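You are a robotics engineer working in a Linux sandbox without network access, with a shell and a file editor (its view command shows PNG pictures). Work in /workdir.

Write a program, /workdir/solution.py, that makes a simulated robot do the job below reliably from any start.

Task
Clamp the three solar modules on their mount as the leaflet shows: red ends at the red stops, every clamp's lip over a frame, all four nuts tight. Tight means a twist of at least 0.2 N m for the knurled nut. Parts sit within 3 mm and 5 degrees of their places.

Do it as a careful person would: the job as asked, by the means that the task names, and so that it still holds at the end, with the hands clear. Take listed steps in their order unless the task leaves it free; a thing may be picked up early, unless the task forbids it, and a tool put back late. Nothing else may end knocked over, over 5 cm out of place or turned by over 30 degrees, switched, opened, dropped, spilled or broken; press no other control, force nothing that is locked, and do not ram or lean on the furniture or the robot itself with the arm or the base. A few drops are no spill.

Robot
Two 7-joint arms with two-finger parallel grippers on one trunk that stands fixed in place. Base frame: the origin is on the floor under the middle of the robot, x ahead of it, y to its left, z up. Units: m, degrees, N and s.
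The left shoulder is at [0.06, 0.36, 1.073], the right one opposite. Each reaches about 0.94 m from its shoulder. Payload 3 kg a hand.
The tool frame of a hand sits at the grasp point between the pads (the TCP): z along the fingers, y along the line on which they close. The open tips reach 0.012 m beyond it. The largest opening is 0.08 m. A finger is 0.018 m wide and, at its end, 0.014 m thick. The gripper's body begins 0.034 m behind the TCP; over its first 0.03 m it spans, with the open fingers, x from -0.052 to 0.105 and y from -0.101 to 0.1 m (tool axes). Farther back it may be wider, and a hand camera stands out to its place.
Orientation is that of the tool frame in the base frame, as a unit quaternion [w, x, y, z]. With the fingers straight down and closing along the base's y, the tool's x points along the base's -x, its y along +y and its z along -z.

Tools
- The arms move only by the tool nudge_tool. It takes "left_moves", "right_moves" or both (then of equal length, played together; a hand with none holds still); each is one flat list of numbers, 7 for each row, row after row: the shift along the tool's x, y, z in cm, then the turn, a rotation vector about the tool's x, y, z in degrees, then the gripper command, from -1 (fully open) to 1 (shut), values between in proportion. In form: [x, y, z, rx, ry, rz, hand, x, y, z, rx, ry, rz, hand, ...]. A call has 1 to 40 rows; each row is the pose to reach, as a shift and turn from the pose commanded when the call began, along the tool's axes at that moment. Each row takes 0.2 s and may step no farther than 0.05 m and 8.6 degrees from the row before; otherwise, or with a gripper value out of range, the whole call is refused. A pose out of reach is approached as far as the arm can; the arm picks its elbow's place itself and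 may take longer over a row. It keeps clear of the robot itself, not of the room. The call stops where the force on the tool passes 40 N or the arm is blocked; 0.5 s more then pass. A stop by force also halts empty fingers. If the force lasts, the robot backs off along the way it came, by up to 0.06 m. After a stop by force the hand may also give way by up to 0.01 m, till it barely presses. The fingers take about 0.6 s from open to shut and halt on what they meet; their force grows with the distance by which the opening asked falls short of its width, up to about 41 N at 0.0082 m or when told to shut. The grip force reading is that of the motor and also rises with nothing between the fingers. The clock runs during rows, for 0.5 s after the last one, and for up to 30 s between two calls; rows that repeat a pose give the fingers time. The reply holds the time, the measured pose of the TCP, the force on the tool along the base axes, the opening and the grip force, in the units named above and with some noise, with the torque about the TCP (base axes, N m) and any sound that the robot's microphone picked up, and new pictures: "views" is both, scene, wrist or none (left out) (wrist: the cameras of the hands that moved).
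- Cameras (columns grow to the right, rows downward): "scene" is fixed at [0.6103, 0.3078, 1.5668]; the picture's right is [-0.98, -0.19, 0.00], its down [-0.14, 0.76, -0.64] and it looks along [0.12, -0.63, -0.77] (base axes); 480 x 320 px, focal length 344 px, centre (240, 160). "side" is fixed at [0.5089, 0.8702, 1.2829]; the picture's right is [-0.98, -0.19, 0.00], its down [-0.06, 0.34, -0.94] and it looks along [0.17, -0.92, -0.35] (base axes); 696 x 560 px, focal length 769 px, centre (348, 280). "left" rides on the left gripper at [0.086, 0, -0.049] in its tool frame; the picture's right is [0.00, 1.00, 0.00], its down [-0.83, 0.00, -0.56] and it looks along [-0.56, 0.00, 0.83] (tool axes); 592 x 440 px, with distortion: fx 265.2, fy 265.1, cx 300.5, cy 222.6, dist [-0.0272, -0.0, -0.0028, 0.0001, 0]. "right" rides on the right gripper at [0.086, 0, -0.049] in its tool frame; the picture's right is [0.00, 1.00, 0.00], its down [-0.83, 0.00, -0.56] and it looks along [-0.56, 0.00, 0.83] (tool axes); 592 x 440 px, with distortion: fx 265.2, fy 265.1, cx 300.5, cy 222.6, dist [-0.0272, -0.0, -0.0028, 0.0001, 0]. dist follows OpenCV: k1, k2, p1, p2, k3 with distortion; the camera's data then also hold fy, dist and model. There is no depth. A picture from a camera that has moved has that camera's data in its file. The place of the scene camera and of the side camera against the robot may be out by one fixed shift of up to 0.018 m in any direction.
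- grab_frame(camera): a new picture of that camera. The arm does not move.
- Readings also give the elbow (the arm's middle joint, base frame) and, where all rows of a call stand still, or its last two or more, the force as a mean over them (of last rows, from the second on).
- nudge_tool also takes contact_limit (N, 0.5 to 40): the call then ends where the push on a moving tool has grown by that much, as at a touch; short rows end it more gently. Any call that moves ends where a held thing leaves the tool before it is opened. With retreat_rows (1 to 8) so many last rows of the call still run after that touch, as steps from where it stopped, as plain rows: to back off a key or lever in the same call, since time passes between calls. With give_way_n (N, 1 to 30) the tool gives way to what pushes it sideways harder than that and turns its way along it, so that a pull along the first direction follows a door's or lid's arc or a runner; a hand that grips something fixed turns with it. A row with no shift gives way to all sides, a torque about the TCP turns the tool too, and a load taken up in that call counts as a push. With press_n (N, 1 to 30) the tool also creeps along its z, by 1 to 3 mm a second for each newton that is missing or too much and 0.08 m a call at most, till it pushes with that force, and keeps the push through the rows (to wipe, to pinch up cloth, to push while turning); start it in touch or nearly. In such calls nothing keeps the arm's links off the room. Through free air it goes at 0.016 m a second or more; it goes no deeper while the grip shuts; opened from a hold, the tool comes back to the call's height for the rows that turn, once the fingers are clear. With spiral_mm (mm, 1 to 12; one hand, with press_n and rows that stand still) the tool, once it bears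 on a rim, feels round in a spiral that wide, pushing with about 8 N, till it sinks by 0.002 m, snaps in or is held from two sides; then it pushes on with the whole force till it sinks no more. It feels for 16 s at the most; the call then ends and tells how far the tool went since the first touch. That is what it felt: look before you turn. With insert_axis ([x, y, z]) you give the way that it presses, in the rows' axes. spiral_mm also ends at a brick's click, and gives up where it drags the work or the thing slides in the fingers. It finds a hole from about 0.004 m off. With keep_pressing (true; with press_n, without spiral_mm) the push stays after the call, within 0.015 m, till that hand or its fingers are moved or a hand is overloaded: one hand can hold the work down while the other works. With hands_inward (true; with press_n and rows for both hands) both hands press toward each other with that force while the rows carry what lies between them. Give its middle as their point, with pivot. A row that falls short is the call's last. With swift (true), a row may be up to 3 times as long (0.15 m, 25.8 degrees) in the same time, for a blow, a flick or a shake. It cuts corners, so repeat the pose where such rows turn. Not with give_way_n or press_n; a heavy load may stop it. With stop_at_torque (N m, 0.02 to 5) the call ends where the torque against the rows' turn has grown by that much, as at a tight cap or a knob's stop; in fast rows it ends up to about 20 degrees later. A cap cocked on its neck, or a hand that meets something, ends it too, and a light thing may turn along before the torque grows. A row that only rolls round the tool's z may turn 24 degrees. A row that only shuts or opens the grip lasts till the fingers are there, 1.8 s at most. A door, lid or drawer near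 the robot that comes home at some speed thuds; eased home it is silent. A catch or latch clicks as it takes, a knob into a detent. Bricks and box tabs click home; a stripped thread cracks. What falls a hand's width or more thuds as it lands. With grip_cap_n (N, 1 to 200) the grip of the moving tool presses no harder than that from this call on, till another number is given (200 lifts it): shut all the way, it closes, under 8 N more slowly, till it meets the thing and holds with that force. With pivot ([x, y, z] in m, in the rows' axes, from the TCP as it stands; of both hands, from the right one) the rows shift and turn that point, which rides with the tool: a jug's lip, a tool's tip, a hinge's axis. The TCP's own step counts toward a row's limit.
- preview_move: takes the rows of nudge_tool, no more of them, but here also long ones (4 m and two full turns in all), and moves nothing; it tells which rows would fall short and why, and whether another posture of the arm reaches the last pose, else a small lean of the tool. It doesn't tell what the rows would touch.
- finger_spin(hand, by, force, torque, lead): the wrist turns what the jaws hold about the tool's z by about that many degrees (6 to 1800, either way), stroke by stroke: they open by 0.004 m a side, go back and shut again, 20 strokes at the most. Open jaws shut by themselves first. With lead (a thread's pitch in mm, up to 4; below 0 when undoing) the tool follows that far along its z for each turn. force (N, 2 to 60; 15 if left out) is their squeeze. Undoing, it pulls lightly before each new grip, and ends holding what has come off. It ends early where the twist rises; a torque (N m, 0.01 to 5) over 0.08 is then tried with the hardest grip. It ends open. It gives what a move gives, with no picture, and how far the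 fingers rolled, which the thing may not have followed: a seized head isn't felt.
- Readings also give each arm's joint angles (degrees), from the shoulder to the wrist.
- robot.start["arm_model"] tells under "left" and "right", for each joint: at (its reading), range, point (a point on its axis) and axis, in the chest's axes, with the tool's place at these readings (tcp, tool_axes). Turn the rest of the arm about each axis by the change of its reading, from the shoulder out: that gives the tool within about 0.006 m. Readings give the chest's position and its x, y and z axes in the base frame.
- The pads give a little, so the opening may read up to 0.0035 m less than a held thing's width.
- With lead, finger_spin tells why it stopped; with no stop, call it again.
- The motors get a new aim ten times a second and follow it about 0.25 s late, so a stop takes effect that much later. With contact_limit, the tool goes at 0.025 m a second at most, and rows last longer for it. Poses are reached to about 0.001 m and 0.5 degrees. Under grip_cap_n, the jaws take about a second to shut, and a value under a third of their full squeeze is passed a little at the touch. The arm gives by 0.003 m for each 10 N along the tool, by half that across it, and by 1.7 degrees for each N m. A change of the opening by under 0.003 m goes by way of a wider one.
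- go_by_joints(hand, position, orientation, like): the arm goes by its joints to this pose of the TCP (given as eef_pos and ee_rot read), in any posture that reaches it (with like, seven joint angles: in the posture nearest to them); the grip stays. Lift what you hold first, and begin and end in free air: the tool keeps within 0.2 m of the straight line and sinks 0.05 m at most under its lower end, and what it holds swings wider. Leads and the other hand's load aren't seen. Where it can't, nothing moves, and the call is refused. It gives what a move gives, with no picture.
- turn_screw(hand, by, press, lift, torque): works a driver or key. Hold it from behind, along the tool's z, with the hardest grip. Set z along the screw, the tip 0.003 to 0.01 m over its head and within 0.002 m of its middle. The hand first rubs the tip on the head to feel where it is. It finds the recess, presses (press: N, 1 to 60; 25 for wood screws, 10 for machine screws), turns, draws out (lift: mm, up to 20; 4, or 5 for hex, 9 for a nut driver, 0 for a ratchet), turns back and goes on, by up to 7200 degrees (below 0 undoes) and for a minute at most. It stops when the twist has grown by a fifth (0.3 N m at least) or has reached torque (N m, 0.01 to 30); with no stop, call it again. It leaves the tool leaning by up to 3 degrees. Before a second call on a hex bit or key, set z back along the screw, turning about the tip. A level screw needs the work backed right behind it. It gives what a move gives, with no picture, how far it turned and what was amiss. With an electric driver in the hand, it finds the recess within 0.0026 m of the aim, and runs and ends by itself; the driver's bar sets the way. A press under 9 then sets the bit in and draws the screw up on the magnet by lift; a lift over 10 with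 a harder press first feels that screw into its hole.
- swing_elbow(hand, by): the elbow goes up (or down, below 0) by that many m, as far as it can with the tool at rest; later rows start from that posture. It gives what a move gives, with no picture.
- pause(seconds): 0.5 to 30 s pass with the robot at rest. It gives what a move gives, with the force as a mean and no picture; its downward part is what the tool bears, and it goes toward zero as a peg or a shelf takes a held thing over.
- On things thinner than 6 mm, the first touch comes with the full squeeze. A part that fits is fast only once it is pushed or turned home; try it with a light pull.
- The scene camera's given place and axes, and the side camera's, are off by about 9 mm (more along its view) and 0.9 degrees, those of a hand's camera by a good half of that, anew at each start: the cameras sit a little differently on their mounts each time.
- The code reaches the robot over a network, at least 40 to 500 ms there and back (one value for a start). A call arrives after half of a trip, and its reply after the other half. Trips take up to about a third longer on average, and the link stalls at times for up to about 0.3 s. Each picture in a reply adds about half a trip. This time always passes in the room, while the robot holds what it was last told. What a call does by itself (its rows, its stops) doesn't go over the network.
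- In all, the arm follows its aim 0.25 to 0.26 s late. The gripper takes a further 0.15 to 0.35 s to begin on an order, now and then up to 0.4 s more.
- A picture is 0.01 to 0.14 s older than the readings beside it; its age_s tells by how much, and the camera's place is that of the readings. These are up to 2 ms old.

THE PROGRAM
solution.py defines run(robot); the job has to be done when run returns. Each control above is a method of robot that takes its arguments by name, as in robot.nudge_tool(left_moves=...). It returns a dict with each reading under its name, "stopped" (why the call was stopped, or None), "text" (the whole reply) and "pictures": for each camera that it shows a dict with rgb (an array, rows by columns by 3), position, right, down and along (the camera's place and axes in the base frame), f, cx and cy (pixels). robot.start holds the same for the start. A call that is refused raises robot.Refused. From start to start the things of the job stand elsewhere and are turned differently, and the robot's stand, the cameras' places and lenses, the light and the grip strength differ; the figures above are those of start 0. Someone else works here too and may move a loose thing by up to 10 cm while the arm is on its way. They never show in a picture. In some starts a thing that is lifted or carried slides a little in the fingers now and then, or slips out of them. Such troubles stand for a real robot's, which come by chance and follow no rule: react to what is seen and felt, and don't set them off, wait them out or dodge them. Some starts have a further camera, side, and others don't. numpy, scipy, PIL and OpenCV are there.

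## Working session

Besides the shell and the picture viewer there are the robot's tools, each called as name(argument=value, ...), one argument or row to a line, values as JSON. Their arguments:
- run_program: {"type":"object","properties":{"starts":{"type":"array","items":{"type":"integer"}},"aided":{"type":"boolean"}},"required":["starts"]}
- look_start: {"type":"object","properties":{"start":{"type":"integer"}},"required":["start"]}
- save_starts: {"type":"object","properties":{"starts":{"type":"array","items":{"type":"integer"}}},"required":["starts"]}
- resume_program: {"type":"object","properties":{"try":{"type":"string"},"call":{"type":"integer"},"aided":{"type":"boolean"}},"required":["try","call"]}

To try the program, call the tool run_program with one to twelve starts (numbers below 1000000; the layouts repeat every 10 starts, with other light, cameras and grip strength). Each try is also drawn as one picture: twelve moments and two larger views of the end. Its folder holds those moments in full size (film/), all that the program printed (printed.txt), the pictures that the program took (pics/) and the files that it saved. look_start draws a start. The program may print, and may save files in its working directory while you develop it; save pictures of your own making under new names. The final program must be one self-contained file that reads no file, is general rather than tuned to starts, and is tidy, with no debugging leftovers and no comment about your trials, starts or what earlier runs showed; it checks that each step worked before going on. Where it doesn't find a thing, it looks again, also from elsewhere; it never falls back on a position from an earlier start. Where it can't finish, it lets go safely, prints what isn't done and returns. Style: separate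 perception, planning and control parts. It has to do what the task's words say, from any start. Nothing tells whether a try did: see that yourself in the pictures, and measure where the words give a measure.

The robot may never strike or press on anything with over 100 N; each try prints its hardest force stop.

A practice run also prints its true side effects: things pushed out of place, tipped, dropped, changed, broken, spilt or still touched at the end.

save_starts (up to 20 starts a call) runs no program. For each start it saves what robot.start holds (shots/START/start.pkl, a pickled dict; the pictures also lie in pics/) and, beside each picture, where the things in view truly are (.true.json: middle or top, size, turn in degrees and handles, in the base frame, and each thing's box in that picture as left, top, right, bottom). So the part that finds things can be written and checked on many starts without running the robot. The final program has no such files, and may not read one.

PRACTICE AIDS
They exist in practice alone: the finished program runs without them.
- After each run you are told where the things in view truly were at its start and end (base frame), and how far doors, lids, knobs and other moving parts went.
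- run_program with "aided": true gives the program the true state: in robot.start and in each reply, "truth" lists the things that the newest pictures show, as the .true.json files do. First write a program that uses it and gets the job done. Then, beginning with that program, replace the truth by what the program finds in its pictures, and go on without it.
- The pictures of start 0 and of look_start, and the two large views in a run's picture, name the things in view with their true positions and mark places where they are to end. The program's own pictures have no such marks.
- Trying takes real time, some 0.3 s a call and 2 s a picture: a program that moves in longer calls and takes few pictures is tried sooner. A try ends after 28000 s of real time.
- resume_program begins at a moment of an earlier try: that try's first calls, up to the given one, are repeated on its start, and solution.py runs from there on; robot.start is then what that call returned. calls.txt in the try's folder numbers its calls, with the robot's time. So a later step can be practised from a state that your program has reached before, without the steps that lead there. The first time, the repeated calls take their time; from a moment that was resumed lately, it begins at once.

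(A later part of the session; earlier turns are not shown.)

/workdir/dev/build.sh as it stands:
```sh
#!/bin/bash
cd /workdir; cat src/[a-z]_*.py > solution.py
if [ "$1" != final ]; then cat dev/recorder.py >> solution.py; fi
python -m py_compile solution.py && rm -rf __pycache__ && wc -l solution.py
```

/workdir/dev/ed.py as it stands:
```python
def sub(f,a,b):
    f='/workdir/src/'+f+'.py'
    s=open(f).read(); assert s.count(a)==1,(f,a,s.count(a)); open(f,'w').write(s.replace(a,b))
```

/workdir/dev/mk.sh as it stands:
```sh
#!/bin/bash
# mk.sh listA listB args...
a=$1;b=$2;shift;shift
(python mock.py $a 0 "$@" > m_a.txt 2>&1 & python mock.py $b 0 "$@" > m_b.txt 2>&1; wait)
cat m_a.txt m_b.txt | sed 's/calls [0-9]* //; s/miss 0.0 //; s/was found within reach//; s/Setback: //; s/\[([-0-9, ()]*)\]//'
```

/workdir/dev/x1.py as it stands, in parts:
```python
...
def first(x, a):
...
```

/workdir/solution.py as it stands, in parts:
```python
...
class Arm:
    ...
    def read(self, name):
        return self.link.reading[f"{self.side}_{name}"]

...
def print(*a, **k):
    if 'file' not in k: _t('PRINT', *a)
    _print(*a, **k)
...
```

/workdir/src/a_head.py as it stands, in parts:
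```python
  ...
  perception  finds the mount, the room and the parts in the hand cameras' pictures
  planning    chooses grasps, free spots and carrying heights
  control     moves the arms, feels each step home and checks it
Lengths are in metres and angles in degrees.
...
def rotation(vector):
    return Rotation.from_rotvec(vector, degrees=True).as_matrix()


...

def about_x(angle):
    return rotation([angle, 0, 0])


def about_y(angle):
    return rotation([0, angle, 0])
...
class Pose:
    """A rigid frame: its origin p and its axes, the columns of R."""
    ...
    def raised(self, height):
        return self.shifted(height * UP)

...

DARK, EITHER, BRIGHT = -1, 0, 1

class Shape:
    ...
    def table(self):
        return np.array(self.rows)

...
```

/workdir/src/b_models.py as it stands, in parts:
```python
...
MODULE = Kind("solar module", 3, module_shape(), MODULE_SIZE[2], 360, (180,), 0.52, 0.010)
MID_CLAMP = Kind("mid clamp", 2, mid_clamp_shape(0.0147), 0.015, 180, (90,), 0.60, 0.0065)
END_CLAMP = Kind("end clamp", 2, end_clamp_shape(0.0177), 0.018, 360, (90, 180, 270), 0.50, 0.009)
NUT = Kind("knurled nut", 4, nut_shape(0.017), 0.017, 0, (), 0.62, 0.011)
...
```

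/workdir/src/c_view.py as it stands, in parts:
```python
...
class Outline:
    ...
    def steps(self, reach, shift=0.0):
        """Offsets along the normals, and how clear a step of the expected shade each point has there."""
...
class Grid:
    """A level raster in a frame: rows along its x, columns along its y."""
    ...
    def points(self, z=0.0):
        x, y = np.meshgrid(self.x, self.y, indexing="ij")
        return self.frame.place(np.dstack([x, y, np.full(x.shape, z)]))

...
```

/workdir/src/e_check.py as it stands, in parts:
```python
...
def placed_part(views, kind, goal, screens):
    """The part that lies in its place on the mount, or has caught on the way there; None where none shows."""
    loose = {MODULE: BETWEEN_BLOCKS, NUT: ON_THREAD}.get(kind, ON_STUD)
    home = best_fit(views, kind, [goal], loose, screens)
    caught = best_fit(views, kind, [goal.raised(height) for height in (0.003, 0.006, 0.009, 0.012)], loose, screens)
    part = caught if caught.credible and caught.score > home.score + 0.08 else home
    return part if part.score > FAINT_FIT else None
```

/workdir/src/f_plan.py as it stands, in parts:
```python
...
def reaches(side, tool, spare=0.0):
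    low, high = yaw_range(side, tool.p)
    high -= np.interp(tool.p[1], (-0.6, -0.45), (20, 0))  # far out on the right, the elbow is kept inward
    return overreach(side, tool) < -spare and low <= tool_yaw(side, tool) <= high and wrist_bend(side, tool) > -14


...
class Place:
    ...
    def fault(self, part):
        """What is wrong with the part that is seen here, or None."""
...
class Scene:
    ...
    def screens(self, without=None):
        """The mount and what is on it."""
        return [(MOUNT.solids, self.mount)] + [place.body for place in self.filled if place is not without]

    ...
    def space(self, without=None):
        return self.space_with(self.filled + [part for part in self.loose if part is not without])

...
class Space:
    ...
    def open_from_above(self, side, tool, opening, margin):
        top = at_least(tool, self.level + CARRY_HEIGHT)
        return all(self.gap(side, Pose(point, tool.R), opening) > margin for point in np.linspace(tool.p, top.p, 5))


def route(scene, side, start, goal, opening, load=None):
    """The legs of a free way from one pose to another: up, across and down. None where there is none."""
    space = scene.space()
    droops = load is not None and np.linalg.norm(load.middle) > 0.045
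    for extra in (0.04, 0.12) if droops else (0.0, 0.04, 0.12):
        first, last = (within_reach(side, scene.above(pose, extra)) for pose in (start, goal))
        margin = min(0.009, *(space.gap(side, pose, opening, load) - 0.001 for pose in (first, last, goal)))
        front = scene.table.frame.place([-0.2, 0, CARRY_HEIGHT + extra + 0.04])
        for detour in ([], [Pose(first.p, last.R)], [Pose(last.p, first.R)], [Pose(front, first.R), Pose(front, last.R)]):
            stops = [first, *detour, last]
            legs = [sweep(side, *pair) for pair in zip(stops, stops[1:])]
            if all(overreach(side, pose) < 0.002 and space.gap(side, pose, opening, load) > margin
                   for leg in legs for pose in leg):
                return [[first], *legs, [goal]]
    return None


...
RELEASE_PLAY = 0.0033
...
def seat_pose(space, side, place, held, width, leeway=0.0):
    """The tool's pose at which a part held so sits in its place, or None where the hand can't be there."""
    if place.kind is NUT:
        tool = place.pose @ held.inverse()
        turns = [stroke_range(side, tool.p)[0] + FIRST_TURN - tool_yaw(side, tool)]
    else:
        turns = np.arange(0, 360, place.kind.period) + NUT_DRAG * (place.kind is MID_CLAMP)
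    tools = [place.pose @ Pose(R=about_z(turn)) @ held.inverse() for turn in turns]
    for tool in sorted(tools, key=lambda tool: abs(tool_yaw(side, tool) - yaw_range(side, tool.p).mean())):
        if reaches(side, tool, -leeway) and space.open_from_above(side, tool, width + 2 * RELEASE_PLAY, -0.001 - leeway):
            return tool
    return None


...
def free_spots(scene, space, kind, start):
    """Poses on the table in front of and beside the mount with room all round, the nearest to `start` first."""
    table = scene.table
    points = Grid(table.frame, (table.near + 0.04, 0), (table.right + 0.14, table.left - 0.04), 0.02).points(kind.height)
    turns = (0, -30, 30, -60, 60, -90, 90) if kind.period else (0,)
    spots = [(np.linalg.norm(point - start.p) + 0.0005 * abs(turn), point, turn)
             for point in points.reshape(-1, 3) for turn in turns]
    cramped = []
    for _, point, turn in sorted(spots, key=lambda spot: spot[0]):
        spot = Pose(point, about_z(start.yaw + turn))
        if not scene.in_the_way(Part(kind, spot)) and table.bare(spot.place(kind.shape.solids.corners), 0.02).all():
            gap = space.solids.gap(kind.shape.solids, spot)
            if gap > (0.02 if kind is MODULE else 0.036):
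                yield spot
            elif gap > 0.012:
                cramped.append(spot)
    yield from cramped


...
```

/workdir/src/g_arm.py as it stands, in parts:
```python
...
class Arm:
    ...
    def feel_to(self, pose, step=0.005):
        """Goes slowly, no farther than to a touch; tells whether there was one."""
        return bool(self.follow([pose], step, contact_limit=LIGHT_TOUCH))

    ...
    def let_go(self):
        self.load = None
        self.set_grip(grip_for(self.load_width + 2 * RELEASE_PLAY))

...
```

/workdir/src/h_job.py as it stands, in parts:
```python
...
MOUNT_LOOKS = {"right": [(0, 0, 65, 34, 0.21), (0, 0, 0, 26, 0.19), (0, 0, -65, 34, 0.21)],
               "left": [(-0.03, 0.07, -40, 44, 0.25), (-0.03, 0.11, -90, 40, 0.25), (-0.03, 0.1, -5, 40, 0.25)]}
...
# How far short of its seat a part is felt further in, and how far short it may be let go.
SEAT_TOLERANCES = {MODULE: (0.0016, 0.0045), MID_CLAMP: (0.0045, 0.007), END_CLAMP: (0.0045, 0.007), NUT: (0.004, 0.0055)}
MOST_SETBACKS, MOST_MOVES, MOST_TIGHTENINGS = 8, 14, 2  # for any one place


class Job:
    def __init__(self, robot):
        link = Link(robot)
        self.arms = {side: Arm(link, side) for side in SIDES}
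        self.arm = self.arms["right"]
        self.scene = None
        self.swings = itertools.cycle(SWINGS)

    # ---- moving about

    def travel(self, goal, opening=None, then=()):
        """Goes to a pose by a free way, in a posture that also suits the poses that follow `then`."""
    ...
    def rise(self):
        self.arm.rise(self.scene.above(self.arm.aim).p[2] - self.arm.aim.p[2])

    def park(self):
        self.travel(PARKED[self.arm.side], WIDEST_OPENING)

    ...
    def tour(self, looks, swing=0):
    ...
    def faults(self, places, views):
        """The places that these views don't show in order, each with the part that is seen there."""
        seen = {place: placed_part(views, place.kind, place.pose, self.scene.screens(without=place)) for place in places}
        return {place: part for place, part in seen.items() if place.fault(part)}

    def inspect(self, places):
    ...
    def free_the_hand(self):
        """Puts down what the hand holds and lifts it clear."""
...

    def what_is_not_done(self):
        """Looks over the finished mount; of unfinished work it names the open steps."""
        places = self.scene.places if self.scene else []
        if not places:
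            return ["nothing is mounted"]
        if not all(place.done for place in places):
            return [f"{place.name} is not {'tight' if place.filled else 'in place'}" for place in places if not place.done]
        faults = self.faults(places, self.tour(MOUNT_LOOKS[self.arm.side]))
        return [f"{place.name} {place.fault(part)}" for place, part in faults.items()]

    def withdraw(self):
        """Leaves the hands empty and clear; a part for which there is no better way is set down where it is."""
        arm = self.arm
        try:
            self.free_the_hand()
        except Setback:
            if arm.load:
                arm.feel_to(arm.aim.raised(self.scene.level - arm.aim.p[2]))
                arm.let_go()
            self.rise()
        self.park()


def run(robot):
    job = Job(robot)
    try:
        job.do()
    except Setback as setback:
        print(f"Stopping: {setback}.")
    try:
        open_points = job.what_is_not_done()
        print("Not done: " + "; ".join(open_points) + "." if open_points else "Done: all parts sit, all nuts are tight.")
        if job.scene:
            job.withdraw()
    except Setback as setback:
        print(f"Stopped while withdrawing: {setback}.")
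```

```bash
cd /workdir && dev/build.sh final && cd dev && time ./mk.sh 0,1,2,3,4 5,6,7,8,9 0 0 | cut -c1-200
```

```text
2176 solution.py
0 t642 cpu7 room 0.176 lim 26 posts 4 left 0 [-6, -27]  
1 t683 cpu7 room 0.176 lim 12 posts 4 left 1 [-61, -16]  
2 t696 cpu9 room 0.175 lim 11 posts 12 left 1 [-22, -29]  
3 t609 cpu9 room 0.177 lim 26 posts 4 left 0 [10, -21]  
4 t650 cpu10 room 0.178 lim 18 posts 6 left 0 [-25, -17]  
5 t675 cpu7 room 0.177 lim 15 posts 5 left 1 [-35, -8]  
6 t704 cpu8 room 0.177 lim 15 posts 4 left 1 [-40, -19, -21]  
7 t674 cpu9 room 0.187 lim 21 posts 5 left 0 [-18, -18, -9]  
8 t591 cpu5 room 0.177 lim 20 posts 7 left 0 []  
9 t646 cpu12 room 0.187 lim 16 posts 6 left 0 [-35, -60]  
real	0m42.812s
user	1m23.257s
sys	0m0.518s
```

```bash
cd /workdir/dev && time ./mk.sh 11,18,19,20,21,22 33,35,37,60,61,69 0.5 0.1 | cut -c1-330
```

```text
11 t871 cpu11 room 0.176 lim 20 posts 4 left 1 [-61, 22, -32] ['slide r [11.0, 28.0] 0'] 
18 t730 cpu7 room 0.175 lim 12 posts 9 left 1 [-18] ['slide r [-40.0, 0.0] 16'] 
19 t510 cpu7 room 0.186 lim 24 posts 4 left 0 [-39, -8]   no mid clamp . ('mid', 0, [0.141, 0.225], 178)
20 t773 cpu14 room 0.176 lim 21 posts 7 left 0 [-27] ['slide r [15.0, 37.0] 0'] 
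21 t588 cpu6 room 0.176 lim 18 posts 1 left 0 [-13]   no end clamp . ('end', 0, [0.117, 0.225], 27)
22 t408 cpu7 room 0.175 lim 20 posts 6 left 0 [-15]   no solar module . ('sol', 0, [0.134, 0.187], 104)
33 t734 cpu9 room 0.177 lim 15 posts 3 left 0 [10, -9] ['slide r [-21.0, 21.0] 8'] 
35 t703 cpu6 room 0.177 lim 20 posts 2 left 0 [16, 17, 18] ['slide r [-21.0, 21.0] 16'] 
37 t743 cpu11 room 0.176 lim 13 posts 4 left 0 [-18, -18, -32] ['slide r [-11.0, -28.0] 46'] 
60 t826 cpu14 room 0.176 lim 20 posts 4 left 0 [11, -16, -36] ['slide r [0.0, 30.0] 9'] 
61 t555 cpu6 room 0.176 lim 26 posts 4 left 0 [-16]   no end clamp . ('end', 0, [0.139, 0.292], 43)
69 t410 cpu13 room 0.186 lim 18 posts 5 left 0 [-60]   no solar module . ('sol', 0, [0.131, 0.298], 9)
real	1m0.450s
user	1m51.812s
sys	0m0.675s
```

```bash
cd /workdir && python - <<'E'
import ast,re
s=open('solution.py').read();t=ast.parse(s)
names=[]
for n in ast.walk(t):
    if isinstance(n,(ast.FunctionDef,ast.ClassDef)): names.append(n.name)
for n in t.body:
    if isinstance(n,ast.Assign):
        for x in n.targets: names+=[y.id for y in ast.walk(x) if isinstance(y,ast.Name)]
    if isinstance(n,(ast.Import,ast.ImportFrom)): names+=[a.asname or a.name for a in n.names]
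print('unused:',[n for n in set(names) if len(re.findall(r'\b'+n+r'\b',s))<2 and not n.startswith('__')])
for f in ast.walk(t):
    if isinstance(f,ast.FunctionDef):
        used={x.id for x in ast.walk(f) if isinstance(x,ast.Name) and isinstance(x.ctx,ast.Load)}
        st={x.id for x in ast.walk(f) if isinstance(x,ast.Name) and isinstance(x.ctx,ast.Store)}|{a.arg for a in f.args.args}
        u=st-used-{'_','self'}
        if u: print(f.name,u)
E
awk 'length>120{print FILENAME":"FNR": "length}' src/*.py; grep -n "#" solution.py | cut -c1-170; sed -n 150,283p src/c_view.py
```

```text
unused: ['BRIGHT', 'run', 'about_x']
src/c_view.py:151: 128
src/f_plan.py:295: 122
src/f_plan.py:463: 121
src/f_plan.py:487: 121
src/h_job.py:16: 122
src/h_job.py:130: 121
src/h_job.py:320: 123
src/h_job.py:345: 121
21:# ============================================================================
22:# Geometry
23:# ============================================================================
279:# The mount's frame lies in the middle of the rails' top, with y along the rails.
322:# A part's frame lies in its top face, at its hole or middle; x points to the red end or to a lip.
374:    period: float  # the turn after which it looks the same; 0 for a round thing
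375:    mistaken_turns: tuple  # turns after which it looks nearly the same
376:    good_fit: float  # the least agreement with a picture at which it is taken to be there
377:    grip_depth: float  # how far the fingertips reach below its top
378:    tilt: float = 0  # how far it has tipped over, about its y
415:# The hand, in the tool frame.
436:# ============================================================================
437:# Perception
438:# ============================================================================
1011:# ============================================================================
1012:# Planning
1013:# ============================================================================
1018:ARM_LENGTH = 0.716  # from the shoulder to the wrist, with the elbow not quite straight
1021:YAW_RANGES = {"right": (-113, 190), "left": (-190, 113)}  # of the tool, against its bearing from the shoulder
1022:CARRY_HEIGHT = 0.096  # of the TCP over the table; what it holds then clears the studs
1067:    high -= np.interp(tool.p[1], (-0.6, -0.45), (20, 0))  # far out on the right, the elbow is kept inward
1105:        self.limits[[2, 4]] = -80, 80  # upper arm and forearm are not to wind up
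1328:    tool: Pose  # in the part's frame, before the fingers close
1329:    held: Pose  # the part in the tool frame, once they have lined it up
1383:        aside = -middle[0] if fits else middle[0]  # on the mount, the fingers keep away from an end clamp's lip
1424:# Each finger's play before it closes, the least gap to other things, and the cost of making do with these.
1445:NUT_DRAG = 1.5  # how far its nut turns a mid clamp along; the clamp is set that far the other way
1611:# ============================================================================
1612:# Control
1613:# ============================================================================
1786:THREAD_LENGTH = 0.0062  # a nut set on its stud stands this far over its seat
1834:# Looks: the target's x and y in the mount's frame, then azimuth, pitch and distance of the camera.
1840:SWINGS = (0, 18, -18, 36, -36)  # added to the azimuths, to see the same things from elsewhere
1842:# How far short of its seat a part is felt further in, and how far short it may be let go.
1844:MOST_SETBACKS, MOST_MOVES, MOST_TIGHTENINGS = 8, 14, 2  # for any one place
1855:    # ---- moving about
1896:    # ---- looking
1974:    # ---- handling the parts
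2092:    # ---- the whole job
        trust = weights / (1 + ((first + slopes @ step) / (scale * spread)) ** 2) / spread ** 2
        step = -np.linalg.solve(slopes.T @ (slopes * trust[:, None]) + pull, slopes.T @ (first * trust) + pull @ (gone / sizes))
    return step * sizes


class Grid:
    """A level raster in a frame: rows along its x, columns along its y."""

    def __init__(self, frame, x, y, cell):
        self.frame, self.cell = frame, cell
        self.x, self.y = np.arange(*x, cell), np.arange(*y, cell)

    def points(self, z=0.0):
        x, y = np.meshgrid(self.x, self.y, indexing="ij")
        return self.frame.place(np.dstack([x, y, np.full(x.shape, z)]))

    def point(self, row, column, z=0.0):
        return self.frame.place([self.x[0] + row * self.cell, self.y[0] + column * self.cell, z])


def band_pass(image, fine, coarse):
    return cv2.GaussianBlur(image, (0, 0), fine) - cv2.GaussianBlur(image, (0, 0), coarse)


def mount_pattern(yaw, cell):
    """The rails' tops from above: light, with dark lines, spacers and stops."""
    points = Grid(Pose(R=about_z(-yaw)), span(0, 0.2), span(0, 0.32), cell / 2).points()
    x, y = np.abs(points[..., 0]), np.abs(points[..., 1])
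    from_slot = np.abs(wrap(y, PITCH))
    rails = (y < RAIL_LENGTH / 2) & ((x < RAILS[1][1]) | ((x > RAILS[2][0]) & (x < RAILS[2][1])))
    lines = (x < GROOVE_WIDTH / 2) | (np.abs(x - GROOVES[2]) < GROOVE_WIDTH / 2)
    spacers = (np.abs(x - GROOVES[2]) < SPACER_SIZE[0] / 2) & (from_slot > (PITCH - SPACER_SIZE[1]) / 2)
    stops = (np.abs(x - STOP_X) < STOP_SIZE[0] / 2) & (from_slot < STOP_SIZE[1] / 2) & (y < STUDS[-1])
    pattern = np.where(rails, np.where(lines | spacers | stops, -1, 1), 0.3).astype(np.float32)
    return band_pass(cv2.resize(pattern, None, fx=0.5, fy=0.5, interpolation=cv2.INTER_AREA), 0.7, 5)


def rough_mount(view):
    """Where the mount's pattern matches a wide view best, and how well."""
    cell = 0.002
    grid = Grid(Pose(), (0.5, 1.1), (-0.65, 0.4), cell)
    green = np.log(view.rgb[..., 1] + 20)
    patterns = [(yaw, mount_pattern(yaw, cell)) for yaw in range(-24, 25, 3)]
    best = (-1, None)
    for z in np.arange(0.71, 0.84, 0.012):
        image = band_pass(sample(green, view.project(grid.points(z))), 0.7, 5)
        image += np.random.default_rng(0).normal(0, 0.02, image.shape).astype(np.float32)
        for yaw, pattern in patterns:
            _, score, _, (column, row) = cv2.minMaxLoc(cv2.matchTemplate(image, pattern, cv2.TM_CCOEFF_NORMED))
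            if score > best[0]:
                middle = grid.point(row + pattern.shape[0] / 2, column + pattern.shape[1] / 2, z)
                best = (score, Pose(middle, about_z(yaw)))
    return best[::-1]


@cache
def whole_shifts(reach):
    return np.array(list(itertools.product(np.arange(-reach, reach + 1), repeat=2)), float)


def shift_scores(outline, shifts):
    """How well an outline lies on what is there, for each of these shifts in the picture."""
    offsets, size = outline.steps(np.ceil(np.linalg.norm(shifts, axis=1).max()))
    clear = clearness(cv2.blur(size.astype(np.float32), (3, 1)), 0.08) * outline.weights[:, None]
    columns = np.round((shifts @ outline.normals.T - offsets[0]) / 0.5).astype(int)
    return clear[np.arange(len(clear)), columns].sum(1) / outline.weights.sum()


def misses_of(outlines, matches, pose):
    return np.concatenate([np.sum((outline.view.project(pose.place(outline.points)) - found) * outline.normals, 1)
                           for outline, (found, _) in zip(outlines, matches)])


def weights_of(outlines, matches):
    return np.concatenate([outline.weights * clear for outline, (_, clear) in zip(outlines, matches)])


def calibrate(views, mount, mount_known=False, screens=()):
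    """Fits the error of the views' camera, and the mount's pose unless it is known.

    Returns that pose and the share of the mount's edges that were found in their places.
    """
    camera = views[0].camera
    sizes = np.array([0.001] * 3 + [0.2] * 3 + [0.001] * 3 + [0.2])
    loose = np.array([0.003] * 3 + [0.3] * 3 + [1e-7 if mount_known else 0.01] * 3 + [1e-5 if mount_known else 2])
    for search, reach in ((18, 4), (8, 3), (0, 3), (0, 2), (0, 2)):
        outlines = outlines_in(views, MOUNT, mount, screens)
        if not outlines:
            return mount, 0.0
        shifts = whole_shifts(search)
        matches = [outline.match(reach, shifts[np.argmax(shift_scores(outline, shifts))]) for outline in outlines]
        error = camera.error

        def misses(step):
            camera.correct(error + step[:6])
            return misses_of(outlines, matches, mount.nudged(np.r_[step[6:9], 0, 0, step[9]]))

        step = robust_fit(misses, weights_of(outlines, matches), sizes, loose, 0.15 * reach)
        left = misses(step)
        mount = mount.nudged(np.r_[step[6:9], 0, 0, step[9]])
    return mount, np.sum(weights_of(outlines, matches) * (np.abs(left) < 0.8)) / sum(o.weights.sum() for o in outlines)


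POSE_UNITS = np.array([0.001] * 3 + [2.0] * 3)
LYING_FLAT = np.array([0.01, 0.01, 0.0003, 1e-3, 1e-3, 30])


def outlines_in(views, shape, pose, screens):
    """The shape's outlines in the views that show enough of it."""
    return [outline for outline in (Outline(view, shape, pose, screens) for view in views) if outline.share > 0.25]


def agreement(outlines, half=0.04):
    """The share of the outlines at which the pictures show a step, from 0 to 1."""
    total = sum(outline.weights.sum() for outline in outlines)
    found = 0.0
    for outline in outlines:
        _, size = outline.steps(2.5)
        here = size[:, 4:7].max(1)
        found += np.sum(outline.weights * clearness(here, half) * here / (size.max(1) + 1e-6))
    return found / max(total, 1e-9)


def fit_pose(views, shape, pose, loose=LYING_FLAT, reaches=(4, 3, 2, 2), screens=()):
    """The pose near the given one at which a shape's edges lie on the pictures', and their agreement."""
    gone = np.zeros(6)
    for reach in (*reaches, None):
        outlines = outlines_in(views, shape, pose, screens)
        if not outlines or reach is None:
            return pose, agreement(outlines)
        matches = [outline.match(reach) for outline in outlines]
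        step = robust_fit(lambda step: misses_of(outlines, matches, pose.nudged(step)),
                          0.3 * weights_of(outlines, matches), POSE_UNITS, loose, 0.2 * reach, gone)
        pose, gone = pose.nudged(step), gone + step
```

```bash
cd /workdir/dev && python - <<'E'
from ed import sub
sub('a_head','''def about_x(angle):
    return rotation([angle, 0, 0])


''','')
sub('a_head','DARK, EITHER, BRIGHT = -1, 0, 1','DARK, EITHER = -1, 0')
sub('a_head','''  planning    chooses grasps, free spots and carrying heights
''','''  planning    chooses the order of the parts, grasps, free spots and free ways
''')
sub('c_view','''        step = -np.linalg.solve(slopes.T @ (slopes * trust[:, None]) + pull, slopes.T @ (first * trust) + pull @ (gone / sizes))
''','''        step = -np.linalg.solve(slopes.T @ (slopes * trust[:, None]) + pull,
                                slopes.T @ (first * trust) + pull @ (gone / sizes))
''')
sub('f_plan','''        for detour in ([], [Pose(first.p, last.R)], [Pose(last.p, first.R)], [Pose(front, first.R), Pose(front, last.R)]):
''','''        by_the_front = [Pose(front, first.R), Pose(front, last.R)]
        for detour in ([], [Pose(first.p, last.R)], [Pose(last.p, first.R)], by_the_front):
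''')
sub('f_plan','''        if reaches(side, tool, -leeway) and space.open_from_above(side, tool, width + 2 * RELEASE_PLAY, -0.001 - leeway):
''','''        if (reaches(side, tool, -leeway)
                and space.open_from_above(side, tool, width + 2 * RELEASE_PLAY, -0.001 - leeway)):
''')
sub('f_plan','''    points = Grid(table.frame, (table.near + 0.04, 0), (table.right + 0.14, table.left - 0.04), 0.02).points(kind.height)
''','''    grid = Grid(table.frame, (table.near + 0.04, 0), (table.right + 0.14, table.left - 0.04), 0.02)
''')
sub('f_plan','for point in points.reshape(-1, 3) for turn in turns]','for point in grid.points(kind.height).reshape(-1, 3) for turn in turns]')
sub('h_job','''SEAT_TOLERANCES = {MODULE: (0.0016, 0.0045), MID_CLAMP: (0.0045, 0.007), END_CLAMP: (0.0045, 0.007), NUT: (0.004, 0.0055)}
''','''SEAT_TOLERANCES = {MODULE: (0.0016, 0.0045), NUT: (0.004, 0.0055),
                   MID_CLAMP: (0.0045, 0.007), END_CLAMP: (0.0045, 0.007)}
''')
sub('h_job','''        seen = {place: placed_part(views, place.kind, place.pose, self.scene.screens(without=place)) for place in places}
''','''        seen = {place: placed_part(views, place.kind, place.pose, self.scene.screens(without=place))
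                for place in places}
''')
sub('h_job','''class Job:
    def __init__''','''class Job:
    """Fills the places one by one; after a setback it frees the hand, looks again and plans anew."""

    def __init__''')
s=open('../src/h_job.py').read()
i=s.index('    def what_is_not_done(self):')
s=s[:i]+'''    def what_is_not_done(self):
        """Looks over the finished mount; of unfinished work it names the open steps."""
        places = self.scene.places if self.scene else []
        if not places:
            return ["nothing is mounted"]
        if open_places := [place for place in places if not place.done]:
            return [f"{place.name} is not {'tight' if place.filled else 'in place'}" for place in open_places]
        faults = self.faults(places, self.tour(MOUNT_LOOKS[self.arm.side]))
        return [f"{place.name} {place.fault(part)}" for place, part in faults.items()]

    def report(self):
        open_points = self.what_is_not_done()
        print(f"Not done: {'; '.join(open_points)}." if open_points else "Done: all parts sit, all nuts are tight.")

    def withdraw(self):
        """Leaves the hands empty and clear; a part for which there is no better way is set down where it is."""
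        arm = self.arm
        if self.scene is None:
            return
        try:
            self.free_the_hand()
        except Setback:
            if arm.load:
                arm.feel_to(arm.aim.raised(self.scene.level - arm.aim.p[2]))
                arm.let_go()
            self.rise()
        self.park()


def run(robot):
    job = Job(robot)
    for stage, name in ((job.do, "The work"), (job.report, "The last check"), (job.withdraw, "Withdrawing")):
        try:
            stage()
        except Setback as setback:
            print(f"{name} was broken off: {setback}.")
'''
open('../src/h_job.py','w').write(s)
E
cd .. && awk 'length>120{print FILENAME":"FNR": "length}' src/*.py; grep -n "about_x\|BRIGHT" src/*.py; dev/build.sh final && cd dev && ./mk.sh 0,1,2,3,4,11,21 5,6,7,8,9,37,22 0 0.15 | cut -c1-200; sed -n 505,604p ../src/f_plan.py
```

```text
2179 solution.py
0 t851 cpu10 room 0.176 lim 19 posts 9 left 0 [-6, 13, -27]  
1 t708 cpu7 room 0.176 lim 12 posts 5 left 1 [-61, -16]  
2 t696 cpu10 room 0.175 lim 11 posts 12 left 1 [-22, -29]  
3 t704 cpu11 room 0.177 lim 26 posts 4 left 0 [10, -21]  
4 t697 cpu10 room 0.179 lim 18 posts 6 left 0 [-25, -17]  
11 t826 cpu9 room 0.176 lim 12 posts 4 left 1 [-61, 26, -65]  
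21 t730 cpu7 room 0.176 lim 12 posts 4 left 1 [-61, -16]  
5 t820 cpu8 room 0.177 lim 20 posts 5 left 1 [-35, -8, 18]  
6 t804 cpu10 room 0.177 lim 17 posts 5 left 1 [-40, -19, -21]  
7 t722 cpu10 room 0.186 lim 21 posts 5 left 0 [-18, -18, -9]  
8 t591 cpu5 room 0.177 lim 20 posts 7 left 0 []  
9 t646 cpu12 room 0.187 lim 16 posts 6 left 0 [-35, -60]  
37 t893 cpu12 room 0.181 lim 19 posts 3 left 0 [-18, -18, -9]  
22 t834 cpu11 room 0.173 lim 17 posts 11 left 1 [-22, -29]  
def landing(scene, space, side, load, width, start, handy=lambda spot: True):
    """A free spot at which this hand can put its load down, and for which `handy` holds."""
    for spot in free_spots(scene, space, load.kind, start):
        tool = spot @ load.pose.inverse()
        if (reaches(side, tool, 0.01) and handy(spot)
                and space.open_from_above(side, tool, width + 2 * RELEASE_PLAY, 0.006)):
            return spot
    return None


def slides(scene, space, part):
    """The poses that a module can be slid to in a straight line, the nearest first."""
    solids = part.kind.shape.solids
    margin = min(0.004, space.solids.gap(solids, part.pose) - 0.0005)
    ways = ring(1, 0, 16)
    for length in np.arange(0.01, 0.125, 0.01):
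        spots = [part.pose.shifted(length * way) for way in ways]
        free = [space.solids.gap(solids, spot) > margin and scene.table.bare(spot.place(solids.corners)).all()
                for spot in spots]
        ways = ways[free]
        if length > 0.025:
            yield from itertools.compress(spots, free)


class Planner:
    """Chooses the next move in the scene as it is now."""

    def __init__(self, scene, yaws):
        self.scene, self.yaws = scene, yaws
        self.space = cache(lambda part=None: scene.space(without=part))
        self.fitting = cache(lambda side, place: fitting_grasps(scene.space_with(scene.filled), side, place))

    def ranked(self, parts, grasps):
        """The best pick of each part by each hand, the best first."""
        moves = (cheapest(picks(self.space(part), side, part, grasps(side, part), self.yaws[side]))
                 for part in parts for side in SIDES)
        return sorted(filter(None, moves), key=lambda move: move.cost + LEFT_ARM_COST * (move.side == "left"))

    def direct(self, place, parts):
        """A move of one of the parts into the place."""
        upright = [part for part in parts if part.kind is place.kind and not self.scene.on_the_mount(part)]
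        moves = self.ranked(upright, lambda side, part: self.fitting(side, place))
        return next((move for move in moves if move.cost < ROOM_TO_GRIP[-1][2]), None)

    def relay(self, parts):
        """A move of one of the parts to a spot from which it is easily taken to the mount."""
        for move in self.ranked(parts, lambda side, part: grasps_of(part.kind)):
            kind, space = move.part.kind, self.space(move.part)
            place = min((place for place in self.scene.places if place.kind.name == kind.name), key=lambda p: p.filled)

            def handy(spot):
                return any(pick.cost < 5 for side in SIDES
                           for pick in picks(space, side, Part(place.kind, spot), self.fitting(side, place)[:8]))

            move.spot = landing(self.scene, space, move.side, Part(kind, move.grasp.held), move.grasp.width,
                                move.part.pose, handy)
            if move.spot:
                return move
        return None

    def slide(self, parts):
        """A move that slides one of the modules, which can't be gripped where they lie, to where it can."""
        modules = [part for part in parts if part.kind is MODULE and not self.scene.on_the_mount(part)]
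        for most_cost, move in itertools.product((20, 45), self.ranked(modules, lambda side, part: touches())):
            space = self.space(move.part)
            grasps = [grasp for grasp in grasps_of(MODULE) if grasp.cost < most_cost]
            for spot in slides(self.scene, space, move.part):
                way = sweep(move.side, move.tool, spot @ move.grasp.tool)
                if (all(reaches(move.side, tool) and space.gap(move.side, tool, move.opening) > 0.003 for tool in way)
                        and any(pick.cost < most_cost
                                for side in SIDES for pick in picks(space, side, Part(MODULE, spot), grasps))):
                    move.spot = spot
                    return move
        return None

    def urgent(self):
        """The parts that the finished mount would cover or bar the way to."""
        finished = self.scene.space_with(self.scene.places)

        def barred(part):
            moves = (move for side in SIDES for move in picks(finished, side, part, grasps_of(part.kind)))
            return not any(move.cost - move.grasp.cost < ROOM_TO_GRIP[2][2] for move in moves)

        return [part for part in self.scene.loose
                if part.kind is not MODULE and (self.scene.in_the_way(part) or barred(part))]

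    def next_move(self, place, only=None):
        """The best move toward filling a place, or None; with `only`, the best one for that part."""
        scene = self.scene
        if only:
            return self.direct(place, [only]) or self.relay([only]) or self.slide([only])
        urgent = self.urgent() if place.kind is MODULE else []
        parts = [part for part in scene.loose if part.kind.name == place.kind.name]
        misplaced = [part for part in scene.loose if scene.on_the_mount(part)]
        beside_urgent = [part for part in parts
                         if any(np.linalg.norm(part.pose.p - other.pose.p) < 0.17 for other in urgent)]
        return (self.relay(misplaced + urgent) or self.direct(place, beside_urgent) or self.relay(beside_urgent)
                or self.direct(place, parts) or self.relay(parts) or self.slide(parts))
```

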